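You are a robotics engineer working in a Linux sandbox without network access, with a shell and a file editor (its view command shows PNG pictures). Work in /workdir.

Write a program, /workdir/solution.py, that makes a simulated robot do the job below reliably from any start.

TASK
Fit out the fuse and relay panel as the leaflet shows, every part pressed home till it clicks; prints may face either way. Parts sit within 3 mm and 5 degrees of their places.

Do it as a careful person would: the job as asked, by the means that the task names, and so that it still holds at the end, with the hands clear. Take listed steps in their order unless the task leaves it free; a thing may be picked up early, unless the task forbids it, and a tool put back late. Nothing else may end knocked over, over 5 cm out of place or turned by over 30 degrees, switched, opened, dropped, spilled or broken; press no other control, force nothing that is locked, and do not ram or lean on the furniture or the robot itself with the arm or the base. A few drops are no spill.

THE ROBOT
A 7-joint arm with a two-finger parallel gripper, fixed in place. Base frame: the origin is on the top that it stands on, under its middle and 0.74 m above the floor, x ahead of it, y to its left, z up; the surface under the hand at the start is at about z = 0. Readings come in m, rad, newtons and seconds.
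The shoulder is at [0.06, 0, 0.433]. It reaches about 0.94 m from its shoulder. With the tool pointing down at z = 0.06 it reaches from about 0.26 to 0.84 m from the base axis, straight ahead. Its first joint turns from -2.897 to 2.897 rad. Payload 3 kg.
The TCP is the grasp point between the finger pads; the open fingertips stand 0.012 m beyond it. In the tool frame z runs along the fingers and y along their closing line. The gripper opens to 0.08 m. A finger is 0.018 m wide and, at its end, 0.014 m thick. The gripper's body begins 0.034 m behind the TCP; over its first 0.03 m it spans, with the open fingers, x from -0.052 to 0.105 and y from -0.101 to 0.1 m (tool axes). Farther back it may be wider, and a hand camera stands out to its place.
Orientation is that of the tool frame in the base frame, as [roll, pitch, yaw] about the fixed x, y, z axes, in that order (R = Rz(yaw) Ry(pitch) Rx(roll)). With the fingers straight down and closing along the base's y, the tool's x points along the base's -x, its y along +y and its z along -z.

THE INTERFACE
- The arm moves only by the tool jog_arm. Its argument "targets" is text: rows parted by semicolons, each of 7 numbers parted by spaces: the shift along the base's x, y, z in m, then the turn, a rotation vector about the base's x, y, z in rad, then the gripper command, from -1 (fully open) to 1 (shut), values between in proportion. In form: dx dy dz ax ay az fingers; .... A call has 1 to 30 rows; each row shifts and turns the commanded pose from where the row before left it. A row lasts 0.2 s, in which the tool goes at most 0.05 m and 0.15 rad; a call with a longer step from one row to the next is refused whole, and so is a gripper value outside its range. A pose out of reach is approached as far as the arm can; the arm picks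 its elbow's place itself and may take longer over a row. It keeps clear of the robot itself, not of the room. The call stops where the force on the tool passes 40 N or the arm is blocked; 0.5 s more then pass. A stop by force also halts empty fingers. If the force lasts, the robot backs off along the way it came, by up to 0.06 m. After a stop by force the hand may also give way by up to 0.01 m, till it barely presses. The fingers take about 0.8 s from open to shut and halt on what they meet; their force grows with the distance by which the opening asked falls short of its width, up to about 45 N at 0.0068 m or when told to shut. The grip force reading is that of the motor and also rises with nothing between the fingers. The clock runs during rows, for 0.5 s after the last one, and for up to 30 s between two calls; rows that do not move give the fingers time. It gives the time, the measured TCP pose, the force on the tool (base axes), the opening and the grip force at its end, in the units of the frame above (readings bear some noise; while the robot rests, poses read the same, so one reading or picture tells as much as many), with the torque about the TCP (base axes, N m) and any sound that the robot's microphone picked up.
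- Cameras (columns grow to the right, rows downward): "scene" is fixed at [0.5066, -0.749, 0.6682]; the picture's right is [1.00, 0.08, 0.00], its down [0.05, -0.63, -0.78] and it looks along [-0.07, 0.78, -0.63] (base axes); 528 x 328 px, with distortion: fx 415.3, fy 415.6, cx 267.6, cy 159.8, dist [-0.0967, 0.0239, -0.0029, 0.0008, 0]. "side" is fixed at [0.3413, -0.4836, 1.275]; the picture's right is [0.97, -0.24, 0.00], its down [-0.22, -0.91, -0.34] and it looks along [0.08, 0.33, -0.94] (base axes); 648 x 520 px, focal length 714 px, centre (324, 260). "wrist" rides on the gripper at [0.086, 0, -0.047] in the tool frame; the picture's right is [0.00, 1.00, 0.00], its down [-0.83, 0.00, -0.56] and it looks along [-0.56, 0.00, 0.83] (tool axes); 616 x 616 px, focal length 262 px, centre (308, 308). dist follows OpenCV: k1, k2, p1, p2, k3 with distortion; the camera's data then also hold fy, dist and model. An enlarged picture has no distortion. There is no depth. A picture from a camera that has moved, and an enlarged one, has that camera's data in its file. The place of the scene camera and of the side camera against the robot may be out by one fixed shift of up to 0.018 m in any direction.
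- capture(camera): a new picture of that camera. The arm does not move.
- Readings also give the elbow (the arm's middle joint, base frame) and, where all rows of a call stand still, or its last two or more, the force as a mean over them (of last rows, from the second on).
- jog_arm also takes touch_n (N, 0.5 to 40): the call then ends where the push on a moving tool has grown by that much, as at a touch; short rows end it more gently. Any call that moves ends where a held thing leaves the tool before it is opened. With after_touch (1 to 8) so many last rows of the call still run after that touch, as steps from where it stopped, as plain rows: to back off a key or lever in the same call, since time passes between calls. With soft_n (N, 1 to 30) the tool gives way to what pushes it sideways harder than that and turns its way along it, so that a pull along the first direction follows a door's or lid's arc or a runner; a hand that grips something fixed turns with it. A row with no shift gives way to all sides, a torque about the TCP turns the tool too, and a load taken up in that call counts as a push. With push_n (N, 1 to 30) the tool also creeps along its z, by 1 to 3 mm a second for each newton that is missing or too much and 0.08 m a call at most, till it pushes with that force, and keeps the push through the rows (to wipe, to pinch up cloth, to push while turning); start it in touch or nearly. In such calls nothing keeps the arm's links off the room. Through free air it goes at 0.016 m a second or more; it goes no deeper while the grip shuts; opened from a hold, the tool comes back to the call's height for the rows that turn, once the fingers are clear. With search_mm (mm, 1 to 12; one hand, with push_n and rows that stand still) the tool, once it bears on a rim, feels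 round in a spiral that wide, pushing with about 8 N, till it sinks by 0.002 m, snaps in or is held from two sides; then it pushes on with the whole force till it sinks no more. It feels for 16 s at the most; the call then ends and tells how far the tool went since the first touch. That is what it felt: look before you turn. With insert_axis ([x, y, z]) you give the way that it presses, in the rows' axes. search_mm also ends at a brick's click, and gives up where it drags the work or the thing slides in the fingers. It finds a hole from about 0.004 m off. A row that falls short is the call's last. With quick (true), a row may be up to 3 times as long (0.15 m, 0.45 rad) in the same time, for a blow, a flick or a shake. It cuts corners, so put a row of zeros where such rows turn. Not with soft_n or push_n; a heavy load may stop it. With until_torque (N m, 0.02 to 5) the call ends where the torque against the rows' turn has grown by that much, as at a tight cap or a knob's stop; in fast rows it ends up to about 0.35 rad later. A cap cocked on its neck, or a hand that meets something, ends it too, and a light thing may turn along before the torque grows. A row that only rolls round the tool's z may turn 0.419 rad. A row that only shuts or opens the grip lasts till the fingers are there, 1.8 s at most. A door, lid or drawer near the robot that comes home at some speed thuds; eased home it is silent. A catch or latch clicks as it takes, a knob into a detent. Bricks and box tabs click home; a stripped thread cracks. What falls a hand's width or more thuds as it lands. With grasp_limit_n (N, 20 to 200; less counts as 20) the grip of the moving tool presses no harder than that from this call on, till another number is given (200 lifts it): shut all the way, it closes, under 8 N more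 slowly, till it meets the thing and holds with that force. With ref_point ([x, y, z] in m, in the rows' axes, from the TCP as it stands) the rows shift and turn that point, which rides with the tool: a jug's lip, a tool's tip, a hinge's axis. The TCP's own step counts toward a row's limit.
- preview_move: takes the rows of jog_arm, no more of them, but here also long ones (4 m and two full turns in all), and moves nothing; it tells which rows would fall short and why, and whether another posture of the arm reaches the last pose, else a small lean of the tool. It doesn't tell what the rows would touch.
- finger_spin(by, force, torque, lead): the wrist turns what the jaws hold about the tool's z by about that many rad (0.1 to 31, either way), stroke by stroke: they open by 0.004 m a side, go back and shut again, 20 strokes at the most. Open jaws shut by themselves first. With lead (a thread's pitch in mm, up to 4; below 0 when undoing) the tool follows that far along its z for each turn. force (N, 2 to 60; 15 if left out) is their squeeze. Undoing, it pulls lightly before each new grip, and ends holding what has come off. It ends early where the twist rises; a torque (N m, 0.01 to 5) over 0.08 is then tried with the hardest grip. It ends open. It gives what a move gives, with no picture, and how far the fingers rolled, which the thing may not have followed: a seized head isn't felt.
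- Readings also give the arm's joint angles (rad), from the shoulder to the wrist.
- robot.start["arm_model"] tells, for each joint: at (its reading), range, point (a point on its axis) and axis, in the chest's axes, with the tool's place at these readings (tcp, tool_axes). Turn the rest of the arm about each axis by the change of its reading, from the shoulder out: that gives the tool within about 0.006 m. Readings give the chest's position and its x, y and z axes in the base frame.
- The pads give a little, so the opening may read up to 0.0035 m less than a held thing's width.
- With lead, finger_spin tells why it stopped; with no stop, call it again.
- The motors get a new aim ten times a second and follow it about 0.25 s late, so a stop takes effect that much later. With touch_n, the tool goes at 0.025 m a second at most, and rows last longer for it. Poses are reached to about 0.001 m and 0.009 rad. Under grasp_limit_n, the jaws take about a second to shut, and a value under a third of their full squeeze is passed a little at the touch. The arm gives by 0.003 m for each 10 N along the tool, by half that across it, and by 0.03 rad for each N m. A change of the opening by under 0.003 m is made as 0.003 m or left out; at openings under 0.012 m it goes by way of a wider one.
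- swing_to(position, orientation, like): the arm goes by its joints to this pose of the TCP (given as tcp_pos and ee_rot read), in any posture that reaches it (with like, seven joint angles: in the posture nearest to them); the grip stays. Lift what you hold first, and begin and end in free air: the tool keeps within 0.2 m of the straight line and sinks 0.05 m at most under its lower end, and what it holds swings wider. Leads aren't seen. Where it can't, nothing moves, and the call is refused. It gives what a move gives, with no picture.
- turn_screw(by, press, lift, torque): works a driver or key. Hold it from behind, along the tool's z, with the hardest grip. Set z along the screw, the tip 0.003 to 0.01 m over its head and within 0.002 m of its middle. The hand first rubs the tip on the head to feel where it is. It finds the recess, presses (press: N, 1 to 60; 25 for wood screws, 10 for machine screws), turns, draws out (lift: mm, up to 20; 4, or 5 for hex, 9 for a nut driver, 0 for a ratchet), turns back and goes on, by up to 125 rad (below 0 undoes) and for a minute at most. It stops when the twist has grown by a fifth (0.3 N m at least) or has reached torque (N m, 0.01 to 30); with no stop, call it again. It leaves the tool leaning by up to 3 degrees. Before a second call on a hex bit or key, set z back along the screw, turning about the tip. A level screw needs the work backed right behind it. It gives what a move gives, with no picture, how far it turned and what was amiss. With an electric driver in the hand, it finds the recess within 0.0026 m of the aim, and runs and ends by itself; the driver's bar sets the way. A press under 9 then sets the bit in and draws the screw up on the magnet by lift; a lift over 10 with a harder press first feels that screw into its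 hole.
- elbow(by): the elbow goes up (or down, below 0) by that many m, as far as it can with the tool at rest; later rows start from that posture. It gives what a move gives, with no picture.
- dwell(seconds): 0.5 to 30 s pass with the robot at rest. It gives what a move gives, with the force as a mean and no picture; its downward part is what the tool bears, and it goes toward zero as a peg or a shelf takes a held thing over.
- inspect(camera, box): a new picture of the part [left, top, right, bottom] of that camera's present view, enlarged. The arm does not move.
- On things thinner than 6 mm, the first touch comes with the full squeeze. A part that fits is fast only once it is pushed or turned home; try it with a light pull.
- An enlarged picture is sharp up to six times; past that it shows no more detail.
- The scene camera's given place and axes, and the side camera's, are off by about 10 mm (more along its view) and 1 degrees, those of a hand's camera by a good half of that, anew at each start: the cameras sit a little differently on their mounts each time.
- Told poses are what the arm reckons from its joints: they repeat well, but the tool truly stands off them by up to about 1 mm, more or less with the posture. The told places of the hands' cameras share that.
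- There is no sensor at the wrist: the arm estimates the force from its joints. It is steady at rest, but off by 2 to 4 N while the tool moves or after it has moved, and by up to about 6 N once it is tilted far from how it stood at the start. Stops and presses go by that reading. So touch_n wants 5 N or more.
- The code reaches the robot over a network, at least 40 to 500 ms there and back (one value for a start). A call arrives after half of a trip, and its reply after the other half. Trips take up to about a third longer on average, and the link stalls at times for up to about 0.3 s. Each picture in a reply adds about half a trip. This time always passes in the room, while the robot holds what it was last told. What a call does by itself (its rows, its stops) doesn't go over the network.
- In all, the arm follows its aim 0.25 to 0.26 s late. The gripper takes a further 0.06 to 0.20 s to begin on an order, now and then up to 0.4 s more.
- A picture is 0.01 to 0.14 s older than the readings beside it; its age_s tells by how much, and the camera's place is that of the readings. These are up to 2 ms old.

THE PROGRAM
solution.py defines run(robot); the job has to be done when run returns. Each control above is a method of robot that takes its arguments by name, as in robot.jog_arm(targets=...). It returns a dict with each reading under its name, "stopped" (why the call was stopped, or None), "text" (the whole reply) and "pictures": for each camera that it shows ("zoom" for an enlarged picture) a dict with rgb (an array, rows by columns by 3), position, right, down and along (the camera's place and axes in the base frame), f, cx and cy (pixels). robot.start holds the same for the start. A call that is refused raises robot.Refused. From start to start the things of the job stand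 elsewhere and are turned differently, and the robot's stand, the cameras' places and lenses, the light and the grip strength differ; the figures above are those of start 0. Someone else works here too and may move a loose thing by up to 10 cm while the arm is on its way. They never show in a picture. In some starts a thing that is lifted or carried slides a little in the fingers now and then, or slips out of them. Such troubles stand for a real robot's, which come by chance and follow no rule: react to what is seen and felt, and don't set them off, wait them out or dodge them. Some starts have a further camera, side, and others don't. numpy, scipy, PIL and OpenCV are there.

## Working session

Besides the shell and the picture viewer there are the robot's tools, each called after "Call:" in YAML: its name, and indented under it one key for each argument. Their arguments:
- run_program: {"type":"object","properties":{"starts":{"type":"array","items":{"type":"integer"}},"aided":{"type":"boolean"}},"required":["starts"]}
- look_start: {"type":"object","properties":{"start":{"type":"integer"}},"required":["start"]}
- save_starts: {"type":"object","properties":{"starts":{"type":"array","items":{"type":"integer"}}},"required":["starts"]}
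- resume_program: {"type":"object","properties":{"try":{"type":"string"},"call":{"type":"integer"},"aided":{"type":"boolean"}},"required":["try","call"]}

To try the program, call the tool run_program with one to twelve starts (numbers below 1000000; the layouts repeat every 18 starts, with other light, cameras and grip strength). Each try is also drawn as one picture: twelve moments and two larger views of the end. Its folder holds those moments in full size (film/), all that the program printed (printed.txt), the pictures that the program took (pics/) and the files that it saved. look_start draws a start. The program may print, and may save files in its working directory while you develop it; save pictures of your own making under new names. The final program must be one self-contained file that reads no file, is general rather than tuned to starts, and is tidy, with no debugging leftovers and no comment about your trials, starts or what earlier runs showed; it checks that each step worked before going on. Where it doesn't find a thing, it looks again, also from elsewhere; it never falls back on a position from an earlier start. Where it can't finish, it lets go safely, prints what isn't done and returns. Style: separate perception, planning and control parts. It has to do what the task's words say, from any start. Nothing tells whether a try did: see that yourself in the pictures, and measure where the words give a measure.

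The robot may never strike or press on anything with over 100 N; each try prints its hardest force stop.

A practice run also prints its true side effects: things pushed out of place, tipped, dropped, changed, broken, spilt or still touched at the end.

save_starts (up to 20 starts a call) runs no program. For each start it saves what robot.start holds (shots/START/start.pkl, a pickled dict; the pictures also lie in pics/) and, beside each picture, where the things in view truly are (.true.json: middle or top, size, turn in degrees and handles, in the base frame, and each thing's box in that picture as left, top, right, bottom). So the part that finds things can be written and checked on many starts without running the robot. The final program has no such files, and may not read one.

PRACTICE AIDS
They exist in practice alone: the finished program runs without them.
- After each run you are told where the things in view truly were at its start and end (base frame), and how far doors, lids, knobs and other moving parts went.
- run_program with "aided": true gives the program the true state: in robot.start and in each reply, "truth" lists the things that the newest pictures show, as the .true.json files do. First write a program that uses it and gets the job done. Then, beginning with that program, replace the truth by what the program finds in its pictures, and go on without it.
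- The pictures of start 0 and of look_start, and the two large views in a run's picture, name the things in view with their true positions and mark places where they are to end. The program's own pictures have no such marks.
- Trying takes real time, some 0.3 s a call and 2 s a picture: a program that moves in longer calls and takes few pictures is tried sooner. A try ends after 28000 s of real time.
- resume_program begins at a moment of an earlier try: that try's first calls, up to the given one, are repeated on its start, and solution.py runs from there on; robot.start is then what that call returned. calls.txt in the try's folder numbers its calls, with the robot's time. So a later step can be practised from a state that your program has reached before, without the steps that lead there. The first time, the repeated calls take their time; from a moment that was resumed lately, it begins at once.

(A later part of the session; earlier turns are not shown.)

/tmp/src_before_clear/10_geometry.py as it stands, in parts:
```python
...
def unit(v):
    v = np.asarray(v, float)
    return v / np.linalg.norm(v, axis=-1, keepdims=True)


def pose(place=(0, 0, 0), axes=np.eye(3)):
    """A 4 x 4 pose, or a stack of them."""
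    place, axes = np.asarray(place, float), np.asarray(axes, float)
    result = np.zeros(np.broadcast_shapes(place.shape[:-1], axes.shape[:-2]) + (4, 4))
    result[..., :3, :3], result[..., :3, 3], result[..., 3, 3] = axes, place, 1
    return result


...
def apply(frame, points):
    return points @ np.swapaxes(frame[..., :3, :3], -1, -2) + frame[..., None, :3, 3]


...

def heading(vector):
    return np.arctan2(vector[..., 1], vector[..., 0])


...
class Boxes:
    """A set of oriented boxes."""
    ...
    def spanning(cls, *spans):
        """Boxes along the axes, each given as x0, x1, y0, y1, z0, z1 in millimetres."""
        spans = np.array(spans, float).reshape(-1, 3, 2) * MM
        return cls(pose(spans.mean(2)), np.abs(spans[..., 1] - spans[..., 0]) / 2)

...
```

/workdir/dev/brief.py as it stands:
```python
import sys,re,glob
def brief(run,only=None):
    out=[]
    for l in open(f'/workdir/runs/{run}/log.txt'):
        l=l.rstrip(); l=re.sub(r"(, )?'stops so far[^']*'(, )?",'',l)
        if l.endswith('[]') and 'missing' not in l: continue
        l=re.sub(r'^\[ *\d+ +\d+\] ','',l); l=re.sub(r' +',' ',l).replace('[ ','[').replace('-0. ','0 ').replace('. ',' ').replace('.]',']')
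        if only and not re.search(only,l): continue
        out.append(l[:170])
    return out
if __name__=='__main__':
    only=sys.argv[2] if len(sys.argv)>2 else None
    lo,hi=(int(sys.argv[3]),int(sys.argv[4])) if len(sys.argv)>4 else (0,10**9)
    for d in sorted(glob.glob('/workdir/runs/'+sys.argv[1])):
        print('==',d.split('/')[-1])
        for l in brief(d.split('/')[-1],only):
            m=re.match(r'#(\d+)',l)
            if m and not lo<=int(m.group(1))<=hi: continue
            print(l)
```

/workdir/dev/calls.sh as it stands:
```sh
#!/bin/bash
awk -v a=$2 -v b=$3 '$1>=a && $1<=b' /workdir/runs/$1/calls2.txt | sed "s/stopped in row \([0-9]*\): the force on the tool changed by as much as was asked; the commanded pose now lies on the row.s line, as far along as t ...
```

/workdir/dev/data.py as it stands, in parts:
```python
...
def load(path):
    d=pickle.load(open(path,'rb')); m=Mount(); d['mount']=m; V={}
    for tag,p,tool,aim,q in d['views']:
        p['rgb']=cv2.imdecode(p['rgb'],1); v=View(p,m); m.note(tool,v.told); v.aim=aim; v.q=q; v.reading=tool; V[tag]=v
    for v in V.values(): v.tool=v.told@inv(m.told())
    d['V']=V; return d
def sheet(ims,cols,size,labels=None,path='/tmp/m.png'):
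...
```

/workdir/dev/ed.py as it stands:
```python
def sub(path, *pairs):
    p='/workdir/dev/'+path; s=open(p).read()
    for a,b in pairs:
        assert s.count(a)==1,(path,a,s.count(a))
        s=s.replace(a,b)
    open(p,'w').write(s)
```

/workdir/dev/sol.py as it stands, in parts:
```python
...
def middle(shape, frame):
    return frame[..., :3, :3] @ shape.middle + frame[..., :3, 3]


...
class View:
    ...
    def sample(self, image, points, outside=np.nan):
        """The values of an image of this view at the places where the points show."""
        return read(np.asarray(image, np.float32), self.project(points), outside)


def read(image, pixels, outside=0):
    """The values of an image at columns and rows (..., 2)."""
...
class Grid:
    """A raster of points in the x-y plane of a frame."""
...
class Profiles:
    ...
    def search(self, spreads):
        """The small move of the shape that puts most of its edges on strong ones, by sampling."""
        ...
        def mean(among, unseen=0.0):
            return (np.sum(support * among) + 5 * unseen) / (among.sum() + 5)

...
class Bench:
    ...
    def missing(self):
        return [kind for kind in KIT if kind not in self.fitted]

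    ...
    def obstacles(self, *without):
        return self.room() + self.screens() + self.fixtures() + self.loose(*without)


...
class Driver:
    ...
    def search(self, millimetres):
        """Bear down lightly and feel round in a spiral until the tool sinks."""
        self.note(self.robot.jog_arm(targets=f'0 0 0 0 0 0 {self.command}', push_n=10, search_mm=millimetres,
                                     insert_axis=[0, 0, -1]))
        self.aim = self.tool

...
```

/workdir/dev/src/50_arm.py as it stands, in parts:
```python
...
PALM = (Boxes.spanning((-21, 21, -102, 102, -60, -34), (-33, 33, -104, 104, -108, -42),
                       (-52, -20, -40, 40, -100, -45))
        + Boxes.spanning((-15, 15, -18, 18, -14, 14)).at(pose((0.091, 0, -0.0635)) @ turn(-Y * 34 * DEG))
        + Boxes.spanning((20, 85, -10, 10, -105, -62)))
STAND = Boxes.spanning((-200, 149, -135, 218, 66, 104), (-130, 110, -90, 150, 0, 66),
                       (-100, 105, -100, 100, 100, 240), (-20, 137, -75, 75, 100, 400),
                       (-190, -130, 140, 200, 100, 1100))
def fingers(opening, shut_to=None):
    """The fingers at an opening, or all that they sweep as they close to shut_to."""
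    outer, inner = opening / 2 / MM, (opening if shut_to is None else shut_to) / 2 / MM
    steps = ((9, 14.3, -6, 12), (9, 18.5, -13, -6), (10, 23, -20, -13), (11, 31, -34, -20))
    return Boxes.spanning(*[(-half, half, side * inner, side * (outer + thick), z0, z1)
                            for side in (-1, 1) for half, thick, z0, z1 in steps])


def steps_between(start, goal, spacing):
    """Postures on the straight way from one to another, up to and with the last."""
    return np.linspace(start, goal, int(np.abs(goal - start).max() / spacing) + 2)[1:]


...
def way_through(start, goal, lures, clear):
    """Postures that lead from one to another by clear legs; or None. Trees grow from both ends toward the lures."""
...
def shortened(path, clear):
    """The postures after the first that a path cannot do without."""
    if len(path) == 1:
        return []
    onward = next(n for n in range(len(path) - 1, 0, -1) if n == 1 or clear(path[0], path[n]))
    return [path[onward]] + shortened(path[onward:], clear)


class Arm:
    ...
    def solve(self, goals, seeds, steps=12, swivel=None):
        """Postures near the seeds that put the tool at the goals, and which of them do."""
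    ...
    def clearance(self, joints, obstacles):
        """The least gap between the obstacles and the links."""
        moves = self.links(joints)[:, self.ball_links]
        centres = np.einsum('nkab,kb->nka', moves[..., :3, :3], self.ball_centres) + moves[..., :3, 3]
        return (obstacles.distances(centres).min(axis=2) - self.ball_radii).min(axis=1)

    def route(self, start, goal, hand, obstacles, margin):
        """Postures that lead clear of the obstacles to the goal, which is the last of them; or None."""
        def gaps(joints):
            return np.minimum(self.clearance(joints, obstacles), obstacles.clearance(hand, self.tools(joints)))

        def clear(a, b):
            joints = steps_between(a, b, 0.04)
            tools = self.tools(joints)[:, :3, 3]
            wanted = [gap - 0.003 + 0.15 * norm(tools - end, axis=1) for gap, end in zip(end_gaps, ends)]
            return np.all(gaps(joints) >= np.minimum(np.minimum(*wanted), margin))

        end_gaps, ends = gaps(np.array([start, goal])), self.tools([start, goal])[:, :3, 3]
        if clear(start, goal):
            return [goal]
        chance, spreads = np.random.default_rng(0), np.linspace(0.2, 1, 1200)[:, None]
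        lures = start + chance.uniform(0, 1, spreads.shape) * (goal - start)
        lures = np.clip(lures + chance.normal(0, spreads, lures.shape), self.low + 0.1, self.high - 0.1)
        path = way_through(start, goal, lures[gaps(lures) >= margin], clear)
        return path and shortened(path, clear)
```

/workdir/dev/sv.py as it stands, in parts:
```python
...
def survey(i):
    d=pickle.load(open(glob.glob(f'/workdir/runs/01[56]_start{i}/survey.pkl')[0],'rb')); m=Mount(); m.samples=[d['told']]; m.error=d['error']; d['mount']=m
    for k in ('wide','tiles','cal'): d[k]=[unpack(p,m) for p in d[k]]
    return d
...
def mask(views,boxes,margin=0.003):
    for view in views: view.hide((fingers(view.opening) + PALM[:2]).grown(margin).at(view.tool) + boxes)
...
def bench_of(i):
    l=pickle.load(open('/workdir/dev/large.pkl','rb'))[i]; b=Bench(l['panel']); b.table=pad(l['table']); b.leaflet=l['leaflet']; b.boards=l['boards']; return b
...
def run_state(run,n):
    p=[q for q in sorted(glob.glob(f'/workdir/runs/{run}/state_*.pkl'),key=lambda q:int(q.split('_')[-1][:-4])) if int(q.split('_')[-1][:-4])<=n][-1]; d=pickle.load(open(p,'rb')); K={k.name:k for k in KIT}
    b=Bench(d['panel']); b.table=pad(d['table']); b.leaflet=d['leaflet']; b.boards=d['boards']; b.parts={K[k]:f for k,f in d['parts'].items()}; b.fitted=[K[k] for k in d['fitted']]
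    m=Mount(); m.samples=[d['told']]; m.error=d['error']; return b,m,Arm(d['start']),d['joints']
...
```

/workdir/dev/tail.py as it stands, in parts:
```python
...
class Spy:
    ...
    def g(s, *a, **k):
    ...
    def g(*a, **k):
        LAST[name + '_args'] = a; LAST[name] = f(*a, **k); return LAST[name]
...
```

```bash
cd /workdir; python3 dev/brief.py '037*' 'TROUBLE|passed its|left the tool|DOUBT|CRASH|blocked|heard' | cut -c1-120 | awk '/^==/{p=($2!="037_start95")} p'
```

```text
== 037_start101
== 037_start102
== 037_start103
#115 jog_arm ['stopped in row 1: the force on the tool passed its limit at 40 N (the readings are from after the stop); 
#171 swing_to ['heard: thud', 'stopped: the held thing left the tool; the commanded pose is now the measured one']
#171 travel TROUBLE a swing was stopped
#342 swing_to ['heard: thud', 'stopped: the held thing left the tool; the commanded pose is now the measured one']
#342 travel TROUBLE a swing was stopped
#488 start TROUBLE the 30 A fuse slid in the fingers
#512 swing_to ['stopped: the held thing left the tool; the commanded pose is now the measured one']
#512 travel TROUBLE a swing was stopped
#973 press TROUBLE the test port bung did not go home
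== 037_start104
#189 travel TROUBLE the arm did not get through
== 037_start106
#80 jog_arm ['stopped in row 13: the force on the tool passed its limit at 40 N (the readings are from after the stop); 
#214 start TROUBLE the 5 A fuse slid in the fingers
#295 swing_to ['heard: thud', 'stopped: the held thing left the tool; the commanded pose is now the measured one']
#295 travel TROUBLE a swing was stopped
== 037_start107
== 037_start90
== 037_start91
#76 jog_arm ['stopped in row 4: the force on the tool passed its limit at 40 N (the readings are from after the stop); t
#94 reach_down TROUBLE the fingers met something beside the 20 A fuse
#117 jog_arm ['heard: thud', 'stopped in row 14: the held thing left the tool; the commanded pose is now the measured on
#117 travel TROUBLE the arm did not get through
#200 take TROUBLE the fingers did not close on the 20 A fuse
#666 jog_arm ['stopped in row 3: the force on the tool passed its limit at 40 N (the readings are from after the stop); 
#680 sight TROUBLE the diode block is not where it was
== 037_start92
#185 sight TROUBLE the 10 A fuse is not where it was
== 037_start93
#77 jog_arm ['stopped in row 1: the force on the tool passed its limit at 40 N (the readings are from after the stop); t
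#125 jog_arm ['stopped in row 3: the force on the tool passed its limit at 40 N (the readings are from after the stop); 
#139 jog_arm ['stopped in row 15: the force on the tool passed its limit at 40 N (the readings are from after the stop);
#185 jog_arm ['stopped in row 16: the force on the tool passed its limit at 40 N (the readings are from after the stop);
#323 swing_to ['heard: thud', 'stopped: the held thing left the tool; the commanded pose is now the measured one']
#323 travel TROUBLE a swing was stopped
#596 jog_arm ['stopped in row 17: the force on the tool passed its limit at 40 N (the readings are from after the stop);
== 037_start94
```

```bash
cd /workdir; bash dev/calls.sh 037_start95 153 159 400 | cut -c1-330; for s in "103 170 172" "103 341 343" "103 511 513" "106 294 296" "93 322 324" "91 115 118"; do set -- $s; echo "-- $1"; bash dev/calls.sh 037_start$1 $2 $3 400 | sed 's/ q \[[^]]*\]//' | cut -c1-170; python3 dev/brief.py 037_start$1 'examine|stock' $3 $(($3+90)) | head -4 | cut -c1-130; done
```

```text
153 271.0 {'0.000028 0.000004 -0.004444 0 0 0.000675 0.347500 x18', 'touch_n': 6} [0.5475, 0.0735, 0.0147] [3.14, -0.902, 1.103] F [-0.1, -1.9, 0.1] w 0.0262 0.0 q [-0.347, 0.885, 0.288, 2.142, 1.791, 0.653, 0.101] 0 ["STOP 18"]
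154 272.6 {'0 0 0 0 0 0 1.000000 x1', 'grasp_limit_n': 200} [0.5476, 0.0736, 0.0146] [3.14, -0.902, 1.103] F [-0.7, -1.8, 0.2] w 0.018 35.9 q [-0.347, 0.885, 0.288, 2.142, 1.791, 0.653, 0.101] 0 []
155 275.3 {'0 0 0.005000 0 0 0 1.000000 x7'} [0.5472, 0.075, 0.1249] [-3.135, -0.913, 1.1] F [0.6, -1.4, -1.5] w 0.018 36.3 q [-0.379, 0.557, 0.344, 2.34, 1.71, 0.668, 0.307] 0 []
156 277.1 swing_to {} [0.6056, -0.2173, 0.2139] [2.768, -0.944, 0.874] F [3.0, -27.0, 6.4] w 0.0 27.4 q [-0.555, 0.433, 0.049, 2.208, 1.813, 0.754, 0.325] [-0.56, 0.4, -0.03, 2.2, 1.85, 0.79, 0.32] ['heard: thud', 'stopped: the held thing left the tool; the commanded pose is now the measured one']
157 278.8 {'0 0 0 0 0 0 1.000000 x1'} [0.6019, -0.237, 0.2211] [2.752, -0.937, 0.867] F [1.1, -3.4, -0.4] w 0.0 27.7 q [-0.572, 0.422, 0.028, 2.201, 1.791, 0.759, 0.34] 0 [, 'heard: thud']
158 280.8 swing_to {} [0.6096, -0.109, 0.1756] [-2.899, -0.77, 0.75] F [-1.5, -1.8, -1.7] w 0.0 27.7 q [-0.403, 0.522, 0.04, 2.121, 1.201, 0.846, 0.929] [-0.39, 0.52, 0.03, 2.12, 1.21, 0.85, 0.93] []
159 282.8 swing_to {} [0.5719, -0.0229, 0.1268] [-2.599, -0.316, 0.862] F [0.3, -1.5, -0.8] w 0.0 26.9 q [-0.202, 0.623, 0.019, 2.035, 0.628, 0.953, 1.511] [-0.22, 0.62, 0.03, 2.04, 0.62, 0.95, 1.51] []
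-- 103
170 279.6 swing_to {} [0.3565, 0.2191, 0.1578] [2.716, 0.374, 1.339] F [1.4, -1.2, 1.8] w 0.0182 36.0 [1.09, 0.23, -0.32, 2.66, -1.02, 0.57, -2.83] []
171 282.0 swing_to {} [0.3282, 0.2875, 0.1618] [3.02, 0.644, 2.721] F [-0.1, -1.8, 1.8] w 0.0 28.0 [1.43, 0.25, -0.44, 2.65, -1.83, 0.5, -3.49] ['heard: thud', 'stopped: 
172 282.9 {'0 0 0 0 0 0 1.000000 x1'} [0.3283, 0.2876, 0.1618] [3.018, 0.644, 2.715] F [0.1, -1.7, 2.0] w 0.0 28.2 0 []
== 037_start103
#181 examine 5 A fuse False 0.11 [-122 -116.3 2.3] [0 1 0.04] err [-222.1 5.2 0.4] tilt 88/87
#219 stock 2 missing [] off []
#226 examine 5 A fuse True 0.61 [103.9 -117.3 2.3] [0 1 0.04] err [0.4 -0.8 0.4] tilt 88/87
-- 103
341 583.0 {'0 0 0.005000 0 0 0 1.000000 x7'} [0.1117, 0.5221, 0.1237] [3.14, 0.0, -3.037] F [0.9, 1.9, -0.5] w 0.0182 17.6 0 []
342 584.5 swing_to {} [0.0509, 0.4385, 0.1321] [-3.061, 0.035, -3.034] F [-0.4, -0.8, 1.4] w 0.0019 0.1 [1.49, 0.33, 0.11, 2.59, -0.27, 0.35, 1.74] ['heard: thud', 'stopp
343 585.5 {'0 0 0 0 0 0 1.000000 x1'} [0.0516, 0.4396, 0.1318] [-3.059, 0.033, -3.032] F [-0.4, -0.7, 0.9] w 0.0 14.9 0 []
== 037_start103
#355 examine 7.5 A fuse False 0.04 [-288.2 189.8 2.3] [0 1 0.04] err [72.2 83.6 0.4] tilt 88/87
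#392 stock 2 missing [] off []
#401 examine 7.5 A fuse True 0.67 [-360.1 105.5 2.3] [0 1 0.04] err [0.2 -0.7 0.4] tilt 88/87
-- 103
511 880.5 {'0 0 0.005000 0 0 0 1.000000 x7'} [0.5476, 0.0516, 0.1252] [3.135, -0.909, -0.855] F [1.1, -0.8, -2.5] w 0.0182 36.0 0 []
512 882.3 swing_to {} [0.5491, 0.0668, 0.1319] [2.833, -0.787, -0.658] F [0.5, -0.9, -1.5] w 0.0 27.8 [0.6, 0.55, -0.21, 2.24, -1.01, 0.83, -1.14] ['stopped: the held thi
513 883.2 {'0 0 0 0 0 0 1.000000 x1'} [0.5489, 0.0666, 0.1319] [2.835, -0.789, -0.658] F [0.4, -0.9, -1.5] w 0.0 27.6 0 []
== 037_start103
#520 examine 30 A fuse False 0.03 [151.9 -282.3 2.3] [0 1 0.04] err [44.2 -106.8 0.4] tilt 88/87
#560 stock 2 missing [] off []
#568 examine 30 A fuse True 0.67 [112 -181.6 2.3] [0 1 0.04] err [0.9 -0.6 0.4] tilt 88/87
-- 106
294 551.3 {'0 0 0.005000 0 0 0 1.000000 x7'} [0.5953, -0.0542, 0.1254] [3.138, -0.901, -0.834] F [-0.9, -0.5, 0.5] w 0.0181 44.1 0 []
295 553.7 swing_to {} [0.5983, -0.0378, 0.1429] [2.592, -0.682, -0.506] F [-1.5, -1.0, 2.3] w 0.0 33.7 [0.33, 0.58, -0.23, 2.17, -1.26, 0.77, -1.18] ['heard: thud', 'stop
296 554.8 {'0 0 0 0 0 0 1.000000 x1'} [0.5983, -0.038, 0.1429] [2.592, -0.684, -0.506] F [-1.5, -1.0, 2.3] w 0.0 34.2 0 []
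== 037_start106
#303 examine 15 A fuse True 0.53 [90.7 -224.7 2.3] [0 1 0.04] err [0.3 0.1 -0.1] tilt 88/87
#334 examine 7.5 A fuse True 0.73 [-296.5 -27.5 2.3] [0 1 0.04] err [-0.1 1.1 -0.1] tilt 88/87
#356 examine 7.5 A fuse True 0.80 [45.5 -195.1 2.3] [0 1 0.04] err [0.1 0.9 -0.1] tilt 88/87
-- 93
322 563.3 swing_to {} [0.5788, 0.1745, 0.1233] [3.14, -0.001, -0.941] F [1.2, 1.6, 0.8] w 0.0182 32.1 [0.32, 0.57, 0.01, 2.19, -0.01, 0.38, -1.88] []
323 565.0 swing_to {} [0.5984, 0.085, 0.1237] [-3.14, -0.002, -0.592] F [1.4, -0.6, -0.6] w 0.0 24.9 [0.07, 0.56, 0.0, 2.21, -0.0, 0.38, -2.66] ['heard: thud', 'stopped: 
324 566.0 {'0 0 0 0 0 0 1.000000 x1'} [0.5979, 0.0882, 0.1239] [-3.138, -0.002, -0.592] F [1.2, 0.2, -0.9] w 0.0 25.2 0 []
== 037_start93
#332 examine 7.5 A fuse False 0.03 [-12.7 132.7 2.3] [0 1 0.04] err [-89.7 235.8 0.2] tilt 88/87
#369 stock 2 missing [] off []
#377 examine 7.5 A fuse True 0.83 [71.2 -105.2 2.3] [0 1 0.04] err [-0.2 -0.5 0.2] tilt 88/87
-- 91
116 194.1 {'0.003864 0.005631 -0.000776 0.014206 0.001925 -0.074876 1.000000 x30'} [0.3889, 0.3287, 0.1334] [-2.908, 0.051, -1.501] F [0.7, -0.1, -2.0] w 0.0182 17.9 0 []
117 197.5 {'0.008902 -0.007307 -0.000050 0.004819 0.005583 -0.077260 1.000000 x21'} [0.479, 0.2107, 0.1289] [-3.026, 0.061, -2.545] F [2.0, -0.8, -0.8] w 0.0011 0.0 0 ['h
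118 198.9 {'0 0 0 0 0 0 1.000000 x1'} [0.479, 0.2106, 0.1289] [-3.026, 0.061, -2.545] F [0.4, 0.0, 0.0] w 0.0 24.2 0 []
== 037_start91
#128 examine 20 A fuse False 0.09 [-279 -20.8 10.3] [0 1 0.04] err [-395.6 136.2 3 ] tilt 88/92
#168 stock 2 missing [] off []
#176 examine 20 A fuse True 0.75 [116.8 -157.6 7.1] [-0.44 0.9 -0.06] err [-0.2 -0.8 0.1] tilt 93/92
```

View /workdir/runs/037_start95/film.png

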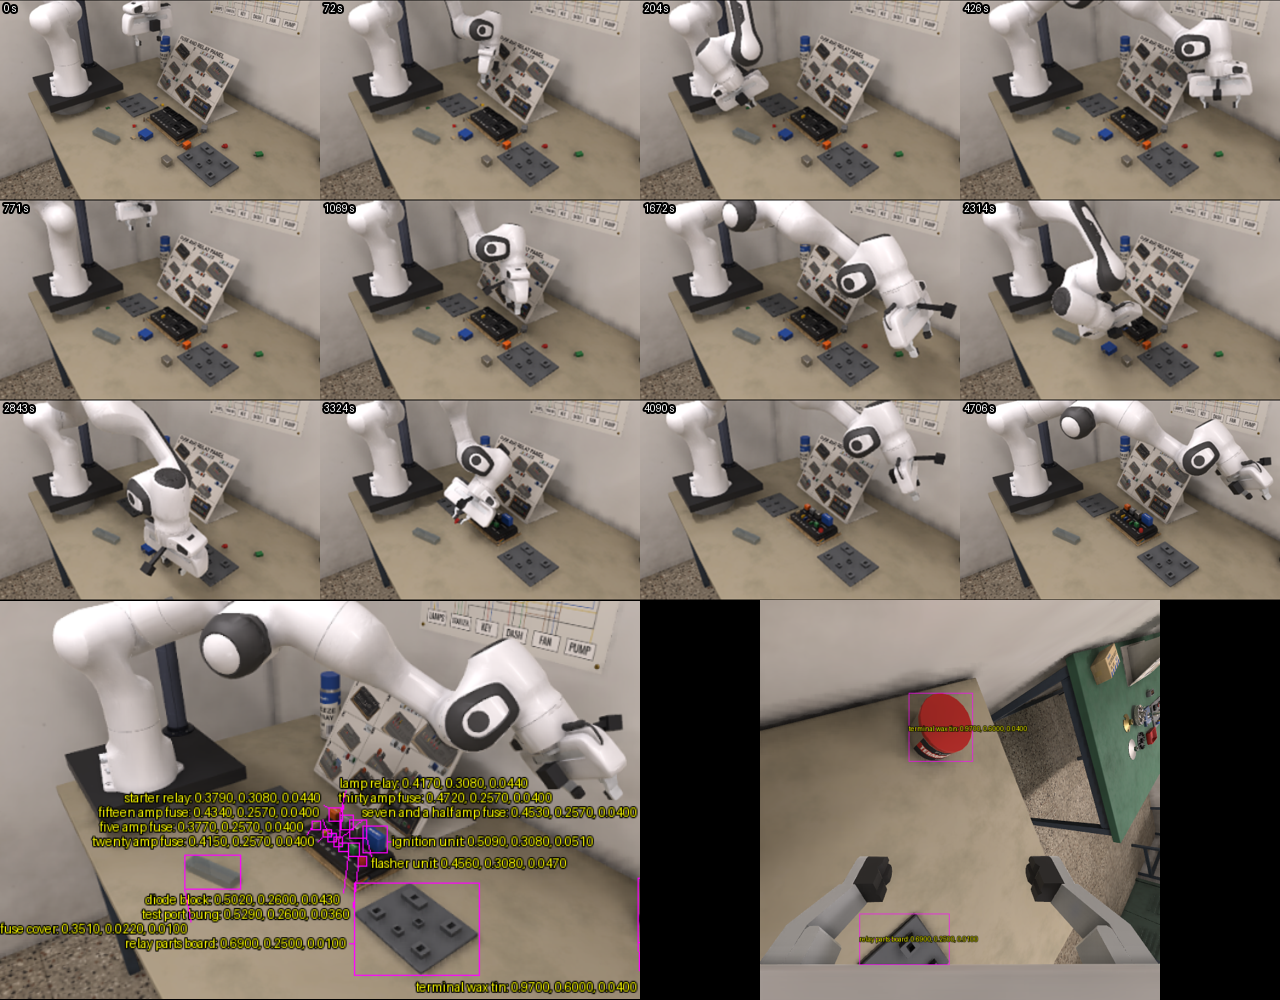

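```bash
cd /workdir/dev; cat > t_carry.py <<'E'
import glob,re,sys,pickle
import numpy as np
out=[];n=0;tot=0
for d in sorted(sum((glob.glob('/workdir/runs/'+g) for g in sys.argv[1].split(',')),[])):
    st=sorted(glob.glob(d+'/state_*.pkl'))
    if not st: continue
    P=np.linalg.inv(pickle.load(open(st[0],'rb'))['panel'])
    prev=None
    for l in open(d+'/calls2.txt'):
        mm=re.search(r'\} \[(.*?)\] \[(.*?)\].* w (\S+) (\S+) q',l)
        if not mm: continue
        p=P@[*eval(mm.group(1)),1]; hold=float(mm.group(3))>0.003 and float(mm.group(4))>10
        if prev and ('swing_to' in l):
            tot+=1
            if p[1]<-0.29 or p[2]>0.24 or abs(p[0])>0.42 or p[1]>0.2: print(d[-12:],l.split()[0],(p[:3]*1000).round(),'step %.0f'%(np.linalg.norm(p-pp)*1000))
        prev=hold; pp=p
print(tot)
E
python3 t_carry.py '03[12567]*' | tail -70
```

```text
/032_start75 156 [ 188. -574.  320.] step 392
/032_start75 157 [ 186. -381.  228.] step 214
/032_start75 279 [ 222. -526.  259.] step 394
/035_start63 133 [ 108. -454.  147.] step 375
/035_start72 189 [ 250. -581.  268.] step 398
/035_start75 328 [ 221. -521.  255.] step 385
/035_start75 383 [ 219. -515.  253.] step 380
/035_start77 93 [ 169. -502.  298.] step 360
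/035_start77 148 [ 156. -580.  261.] step 367
/035_start77 149 [ 147. -429.  107.] step 215
/035_start77 173 [ 148. -637.  255.] step 376
/035_start77 174 [ 157. -326.  120.] step 339
/035_start85 150 [ 200. -575.  295.] step 350
/036_start78 93 [ 123. -422.  231.] step 303
/036_start78 149 [ 255. -566.  266.] step 394
/036_start78 568 [ 127. -496.  224.] step 314
/036_start78 579 [  18. -292.  183.] step 132
/036_start78 601 [ 129. -509.  236.] step 330
/036_start79 132 [ 138. -551.  250.] step 378
/036_start79 133 [ 123. -324.  148.] step 249
/036_start79 218 [ 106. -405.  228.] step 338
/036_start79 598 [ 160. -510.  250.] step 385
/036_start79 599 [  79. -314.  130.] step 244
/036_start79 786 [ 432. -395.  254.] step 461
/036_start81 505 [ 110. -452.  148.] step 373
/036_start82 135 [  40. -187.  269.] step 313
/036_start82 188 [ -11. -529.  238.] step 319
/036_start82 189 [  44. -342.  148.] step 215
/036_start82 481 [ 146. -540.  334.] step 413
/036_start82 482 [  98. -292.  207.] step 283
/036_start83 152 [ -78. -292.  205.] step 199
/036_start83 451 [ -29. -472.  217.] step 289
/036_start83 507 [ 106. -537.  243.] step 355
/036_start83 508 [  93. -298.  108.] step 274
/036_start83 516 [147. -66. 317.] step 254
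/036_start83 541 [ 100. -556.  246.] step 372
/036_start83 542 [ 127. -324.  152.] step 251
/036_start84 210 [ 107. -516.  235.] step 337
/036_start84 449 [ 194. -541.  321.] step 400
/036_start84 450 [ 187. -323.  224.] step 239
/036_start84 504 [ 236. -490.  335.] step 405
/036_start84 505 [ 227. -304.  255.] step 202
/036_start84 537 [ 183. -567.  272.] step 439
/036_start84 538 [ 198. -315.  229.] step 257
037_start101 151 [ -79. -290.  205.] step 198
037_start101 449 [ -31. -476.  217.] step 289
037_start101 502 [ 104. -539.  241.] step 358
037_start101 503 [  87. -301.  107.] step 274
037_start102 213 [ 107. -516.  236.] step 337
037_start102 453 [ 192. -540.  320.] step 401
037_start102 454 [ 185. -322.  225.] step 238
037_start102 508 [ 230. -486.  334.] step 402
037_start102 509 [ 223. -300.  257.] step 201
037_start103 133 [ 237. -543.  245.] step 369
037_start103 166 [  94. -299.  215.] step 295
037_start103 681 [ 112. -389.  237.] step 255
037_start103 732 [  42. -351.  211.] step 224
037_start104 516 [  40. -297.  135.] step 54
037_start104 538 [  37. -503.  234.] step 313
037_start106 101 [ -33. -356.  240.] step 248
037_start106 560 [ -33. -454.  247.] step 284
037_start106 561 [  36. -319.  132.] step 191
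/037_start91 495 [ 158. -369.  270.] step 290
/037_start91 552 [  77. -354.  226.] step 229
/037_start92 730 [ 84. 250. 263.] step 181
/037_start95 101 [ 194. -557.  249.] step 377
/037_start95 156 [ 156. -497.  214.] step 311
/037_start95 1553 [ 146. -638.  257.] step 378
/037_start95 1554 [ 156. -327.  122.] step 339
2069
```

```bash
cd /workdir/dev; cat data.py | head -40; sed -n 1,40p t_plan.py; sed -n 1,60p sv.py
```

```text
import sys; sys.path.insert(0,'/workdir/dev')
from sol import *
import pickle,glob,time,os
np.set_printoptions(suppress=True,linewidth=200,precision=3)
def load(path):
    d=pickle.load(open(path,'rb')); m=Mount(); d['mount']=m; V={}
    for tag,p,tool,aim,q in d['views']:
        p['rgb']=cv2.imdecode(p['rgb'],1); v=View(p,m); m.note(tool,v.told); v.aim=aim; v.q=q; v.reading=tool; V[tag]=v
    for v in V.values(): v.tool=v.told@inv(m.told())
    d['V']=V; return d
def sheet(ims,cols,size,labels=None,path='/tmp/m.png'):
    out=[]
    for k,im in enumerate(ims):
        im=np.clip(np.nan_to_num(im),0,255).astype(np.uint8)
        if im.ndim==2: im=np.dstack([im]*3)
        s=size/im.shape[1]; im=cv2.resize(im,None,fx=s,fy=s,interpolation=cv2.INTER_AREA if s<1 else cv2.INTER_CUBIC)
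        if labels: cv2.putText(im,str(labels[k]),(2,12),0,0.45,(255,0,0),1)
        out.append(im)
    H=max(i.shape[0] for i in out); W=max(i.shape[1] for i in out); rows=(len(out)+cols-1)//cols
    S=np.zeros((rows*H,cols*W,3),np.uint8)
    for k,im in enumerate(out): S[k//cols*H:k//cols*H+im.shape[0],k%cols*W:k%cols*W+im.shape[1]]=im
    cv2.imwrite(path,S[...,::-1])
def path_of(i): return sorted(glob.glob(f'/workdir/runs/01[234]_start{i}/data.pkl'))[-1]
def truth_of(i,d):
    th={t['name']:t for t in d['start']['truth']}
    for n,t in d['truth'].items(): th.setdefault(n,t)
    return th
def get(i):
    d=load(path_of(i)); P,E=pickle.load(open('/workdir/dev/cal.pkl','rb'))[i]; d['mount'].error=E; d['panel']=P; d['th']=truth_of(i,d); return d
TRUE=['twenty amp fuse','ten amp fuse','five amp fuse','fifteen amp fuse','seven and a half amp fuse','thirty amp fuse','fuse cover','starter relay','lamp relay','flasher unit','ignition unit','diode block','test port bung']
def table_of(d):
    g=Grid(d['panel'],0.35,0.15,0.004); V=d['V']
    return np.nanmedian(np.concatenate([V[k].sample(V[k].tone(),g.points).reshape(-1,3) for k in V if k.startswith('mid')]),0)[1:]
def overlay(v,shape,F,half=None,size=300,colour=(0,255,0)):
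    c=apply(F,shape.middle[None])[0]; px=v.project(c); r=(half or norm(shape.size)/2+0.009)/v.pixel_size(c); s=size/(2*r)
    M=np.array([[s,0,size/2-s*px[0]],[0,s,size/2-s*px[1]]]); im=cv2.warpAffine(v.rgb,M,(size,size),flags=cv2.INTER_CUBIC)
    p,a,x,rim,pin=shape.edges(apply(inv(F),v.eye[None])[0]); q=v.project(apply(F,p))*s+M[:,2]
    for (u,w),r_,p_ in zip(q,rim,pin): cv2.circle(im,(int(u*16),int(w*16)),14,(255,0,255) if p_ else colour if r_ else (0,255,255),-1,cv2.LINE_AA,4)
    return im
def centre_of(shape,F):
from sv import *
import multiprocessing as mp
cv2.setNumThreads(1)
def true_bench(i):
    b=bench_of(i)
    for k in KIT:
        r=FITS[i,k.name]; G=squared(k.shape,pose(-r['med']*MM+Z*b.panel[2,3])@r['G']); t=r['true']
        flat=laid(k.shape,G,0); low=apply(G,k.shape.corners)[:,2].min()-b.panel[2,3]
        if norm(difference(flat,G)[1])<5*DEG: G=laid(k.shape,G,b.panel[2,3]+(0.008 if low>0.005 else 0))
        b.parts[k]=G
    return b
def one(i):
    start=pickle.load(open(glob.glob(f'/workdir/runs/01[56]_start{i}/survey.pkl')[0],'rb'))['start']; arm=Arm(start); q=np.array(start['joint angles'])
    b=true_bench(i); P=Planner(arm,b,q); s='%2d'%i; t0=time.time(); notes=[]
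    for k in KIT:
        h=P.fit(k)
        if h: s+=' F%3.1f/%2.0f'%(h.cost+h.take.cost+h.leave.cost,lean_of(h.tool)/DEG)
        else:
            h=P.move(k,(0,15))
            if h:
                b.parts[k]=h.rest; h2=P.fit(k); s+=' M%3.1f%s'%(h.cost,'   ' if h2 else '!!!')
                if h.cost>4.5: notes.append((k.name,'closing',h.local[:3,1].round(),'lean %.0f'%(lean_of(h.tool)/DEG),round(h.cost,1)))
            else: s+=' -------'; notes.append((k.name,'NONE',(middle(k.shape,b.parts[k])*1000).round(),b.parts[k][2,:3].round(2)))
        b.parts[k]=b.home(k); b.fitted.append(k)
    return s+' %.0fs'%(time.time()-t0)+''.join('\n      '+' '.join(map(str,n)) for n in notes[:3])
if __name__=='__main__':
    with mp.Pool(2) as p:
        for r in p.imap(one,list(map(int,sys.argv[1:])) or range(18)): print(r,flush=True)
import sys; sys.path.insert(0,'/workdir/dev')
from data import *
FITS=pickle.load(open('/workdir/dev/fits.pkl','rb'))
def unpack(p,m):
    v=View.__new__(View); v.rgb=cv2.imdecode(p['rgb'],1); v.told=p['told']; v.focal=p['focal']; v.centre=p['centre']; v.lens=None; v.mount=m; v.blurred={}; v.hidden=np.zeros(v.rgb.shape[:2],bool); v.tool=p['tool']; v.opening=p['opening']; return v
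def survey(i):
    d=pickle.load(open(glob.glob(f'/workdir/runs/01[56]_start{i}/survey.pkl')[0],'rb')); m=Mount(); m.samples=[d['told']]; m.error=d['error']; d['mount']=m
    for k in ('wide','tiles','cal'): d[k]=[unpack(p,m) for p in d[k]]
    return d
def truths():
    if not os.path.exists('/workdir/dev/th.pkl'):
        out={}
        for i in range(18):
            d=pickle.load(open(path_of(i),'rb')); out[i]=truth_of(i,d)
        pickle.dump(out,open('/workdir/dev/th.pkl','wb'))
    return pickle.load(open('/workdir/dev/th.pkl','rb'))
TH=truths()
def mask(views,boxes,margin=0.003):
    for view in views: view.hide((fingers(view.opening) + PALM[:2]).grown(margin).at(view.tool) + boxes)
def pad(t): return np.array([4.85,*t]) if len(t)==2 else t
def bench_of(i):
    l=pickle.load(open('/workdir/dev/large.pkl','rb'))[i]; b=Bench(l['panel']); b.table=pad(l['table']); b.leaflet=l['leaflet']; b.boards=l['boards']; return b
def shot(p):
    d=pickle.load(open(p,'rb')); d['table']=pad(d['table']); m=Mount(); m.error=d['error']; d['v']=unpack(d['view'],m); d['k']=d['kind'] and [k for k in KIT if k.name==d['kind']][0]; return d
def mm(v): return (np.asarray(v) * 1000).round(1)
def vec(F): return np.concatenate([mm(F[:3, 3]), np.degrees(Rotation.from_matrix(F[:3, :3]).as_rotvec()).round(1)])
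import json
def run_views(run,calls,mount):
    ins=[int(l.split()[0]) for l in open(f'/workdir/runs/{run}/calls.txt') if l.split()[-1]=='inspect']
    pics=sorted(glob.glob(f'/workdir/runs/{run}/pics/*_zoom.png'),key=lambda p:int(os.path.basename(p).split('_')[0]))
    out=[]
    for c in calls:
        p=pics[ins.index(c)]; j=json.load(open(p[:-3]+'json')); j['rgb']=cv2.imread(p)[...,::-1].copy(); v=View(j,mount); v.tool=v.told@inv(mount.told()); v.opening=0.03; out.append(v)
    return out
def run_state(run,n):
    p=[q for q in sorted(glob.glob(f'/workdir/runs/{run}/state_*.pkl'),key=lambda q:int(q.split('_')[-1][:-4])) if int(q.split('_')[-1][:-4])<=n][-1]; d=pickle.load(open(p,'rb')); K={k.name:k for k in KIT}
    b=Bench(d['panel']); b.table=pad(d['table']); b.leaflet=d['leaflet']; b.boards=d['boards']; b.parts={K[k]:f for k,f in d['parts'].items()}; b.fitted=[K[k] for k in d['fitted']]
    m=Mount(); m.samples=[d['told']]; m.error=d['error']; return b,m,Arm(d['start']),d['joints']
def inspects(run,n,count=3):
    return [c for c in (int(l.split()[0]) for l in open(f'/workdir/runs/{run}/calls.txt') if l.split()[-1]=='inspect') if c<=n][-count:]
KK={k.name.split()[0]:k for k in KIT}
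```

```bash
cd /workdir/dev; cat > t_edge.py <<'E'
from sv import *
ims=[]
for i in range(18):
    d=survey(i); b=bench_of(i); g=Grid(b.panel,0.8,0.6,0.005)
    acc=[]
    for v in d['wide']:
        mask([v],STAND); im=np.dstack([v.sample(v.rgb[...,c],g.points) for c in range(3)]); h=v.sample(v.hidden.astype(np.float32),g.points,1); im[h>0]=np.nan; acc.append(im)
    im=np.nan_to_num(np.nanmedian(acc,axis=0)).astype(np.uint8)[::-1].copy()
    for y in (-0.2,-0.3,-0.4): im[int(120-y/0.005),::4]=(255,0,0)
    ims.append(im)
sheet(ims,5,321,list(range(18)))
E
python3 t_edge.py 2>&1 | grep -v -i warn | tail -3
```

```text
  im=np.nan_to_num(np.nanmedian(acc,axis=0)).astype(np.uint8)[::-1].copy()
```

View /tmp/m.png

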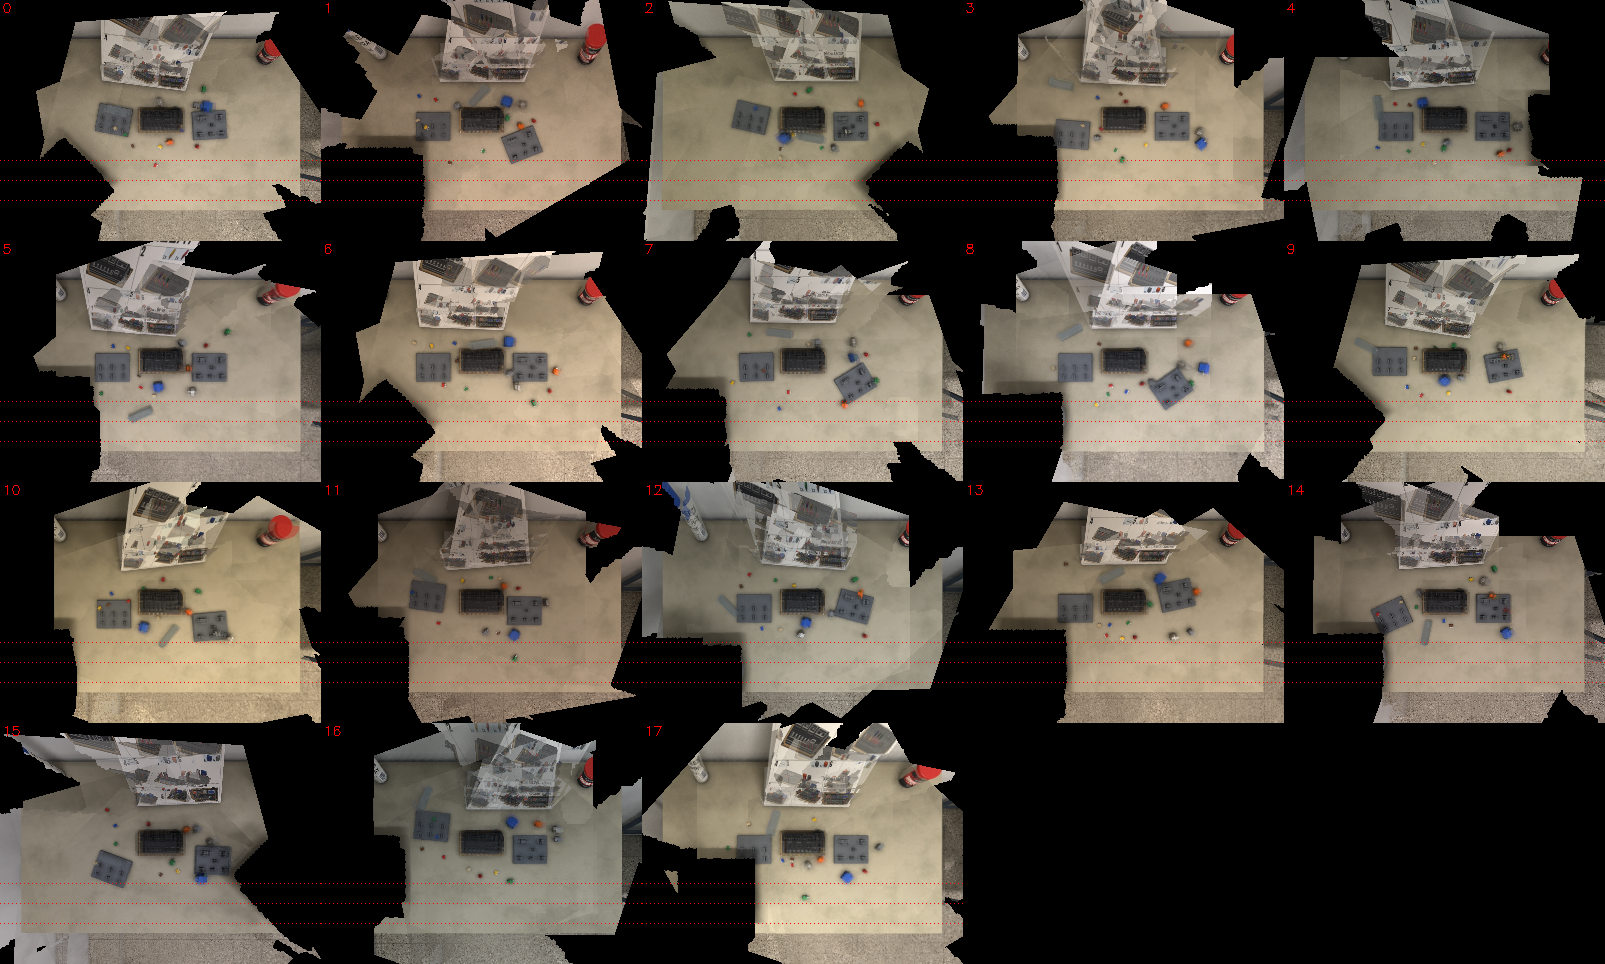

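```bash
cd /workdir/dev; python3 - <<'E'
from ed import sub
s=open('src/50_arm.py').read()
a=s.index('    def route(self')
s=s[:a]+'''    def route(self, start, goal, hand, obstacles, margin, stray):
        """Postures that lead clear of the obstacles to the goal, which is the last of them; or None.

        On the way the tool keeps within the distance stray of the straight line.
        """
        def gaps(joints):
            return np.minimum(self.clearance(joints, obstacles), obstacles.clearance(hand, self.tools(joints)))

        def clear(a, b):
            joints = steps_between(a, b, 0.04)
            tools = self.tools(joints)[:, :3, 3]
            wanted = [gap - 0.003 + 0.15 * norm(tools - end, axis=1) for gap, end in zip(end_gaps, ends)]
            return (np.all(norm(off_line(tools, *ends), axis=1) < stray)
                    and np.all(gaps(joints) >= np.minimum(np.minimum(*wanted), margin)))

        end_gaps, ends = gaps(np.array([start, goal])), self.tools([start, goal])[:, :3, 3]
        if clear(start, goal):
            return [goal]
        chance, spreads = np.random.default_rng(0), np.linspace(0.2, 1, 1200)[:, None]
        lures = start + chance.uniform(0, 1, spreads.shape) * (goal - start)
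        lures = np.clip(lures + chance.normal(0, spreads, lures.shape), self.low + 0.1, self.high - 0.1)
        tools = self.tools(lures)
        away = off_line(tools[:, :3, 3], *ends)
        excess = np.maximum(norm(away, axis=1, keepdims=True) - 0.7 * stray, 0)
        lures, _ = self.solve(pose(-unit(away) * excess) @ tools, lures, steps=5)
        path = way_through(start, goal, lures[gaps(lures) >= margin], clear)
        return path and shortened(path, clear)
'''
open('src/50_arm.py','w').write(s)
sub('src/10_geometry.py',("""def heading(vector):
""","""def off_line(points, start, end):
    \"\"\"The vectors to points from the nearest places on a straight stretch.\"\"\"
    span = end - start
    return points - start - np.clip((points - start) @ span / (span @ span + 1e-12), 0, 1)[:, None] * span


def heading(vector):
"""))
E
python3 build.py; cat > t_corr.py <<'E'
from sv import *
import re,multiprocessing as mp
cv2.setNumThreads(1)
def cases(run):
    prev=None; seq=[]
    for l in open(f'/workdir/runs/{run}/calls2.txt'):
        m=re.search(r' w (\S+) (\S+) q (\[.*?\]) (\[.*?\]|0) ',l)
        if not m: continue
        w,f,q=float(m.group(1)),float(m.group(2)),np.array(eval(m.group(3))); hold=w>0.003 and f>10
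        if 'swing_to' in l and hold and (seq or prev):
            seq.append((int(l.split()[0]),q,w))
            if len(seq)==1: q0=prev[0]
        else:
            if seq and hold: yield q0,seq
            seq=[]
        prev=(q,) if hold else None
def one(run):
    out=[]
    for q0,seq in cases(run):
        n,q1,w=seq[-1]
        b,m,arm,_=run_state(run,n)
        t0=arm.tools(q0)[0]
        held=min(b.missing(),key=lambda k: norm(middle(k.shape,b.parts[k])[:2]-t0[:2,3]) if k in b.parts else 9)
        ob=b.obstacles(held); hand=PALM+fingers(w)+Boxes.spanning((-15,15,-10,10,-5,25))
        ends=arm.tools([q0,q1])[:,:3,3]
        old=norm(off_line(arm.tools(np.array([s[1] for s in seq]))[:,:3,3],*ends),axis=1).max()
        t=time.time()
        for i,(stray,margin) in enumerate(TRY):
            r=arm.route(q0,q1,hand,ob,margin,stray)
            if r: break
        if not r: out.append((run,n,old,9,0,0,time.time()-t,0,len(seq),0)); continue
        P=np.concatenate([steps_between(a,c,0.05) for a,c in zip([q0]+r,r)]); T=apply(inv(b.panel),arm.tools(P)[:,:3,3])
        out.append((run,n,old,i,T[:,1].min(),T[:,2].max(),time.time()-t,sum(len(steps_between(a,c,1.0)) for a,c in zip([q0]+r,r)),len(seq),np.abs(P[:,5]).min()))
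    return out
TRY=[(0.1,0.025),(0.1,0.015),(0.16,0.02),(np.inf,0.025)]
if __name__=='__main__':
    runs=[d.split('/')[-1] for g in sys.argv[1].split(',') for d in sorted(glob.glob('/workdir/runs/'+g)) if glob.glob(d+'/state_*')]
    with mp.Pool(2) as p: R=sum(p.map(one,runs,1),[])
    A=np.array([r[2:] for r in R]); print(len(A),'levels',np.bincount(A[:,1].astype(int)),'ymin',np.percentile(A[:,2],[0,1,10]),'zmax',np.percentile(A[:,3],[50,90,99,100]),'time',np.percentile(A[:,4],[50,90,99,100]),'swings new/old',A[:,5].mean(),A[:,6].mean(),'max',A[:,5].max(),A[:,6].max())
    for r in R:
        if r[3]>0: print(r[0],r[1],np.round(r[2:],2))
E
OMP_NUM_THREADS=1 python3 t_corr.py '036*,037*'
```

```text
405 levels [403   2] ymin [-0.289 -0.282 -0.234] zmax [0.162 0.179 0.192 0.217] time [0.003 0.115 0.197 1.28 ] swings new/old 2.819753086419753 2.780246913580247 max 6.0 5.0
037_start106 102 [ 0.21  1.   -0.23  0.16  1.25  6.    5.    0.27]
037_start106 587 [ 0.12  1.   -0.2   0.17  1.28  4.    4.    0.18]
```

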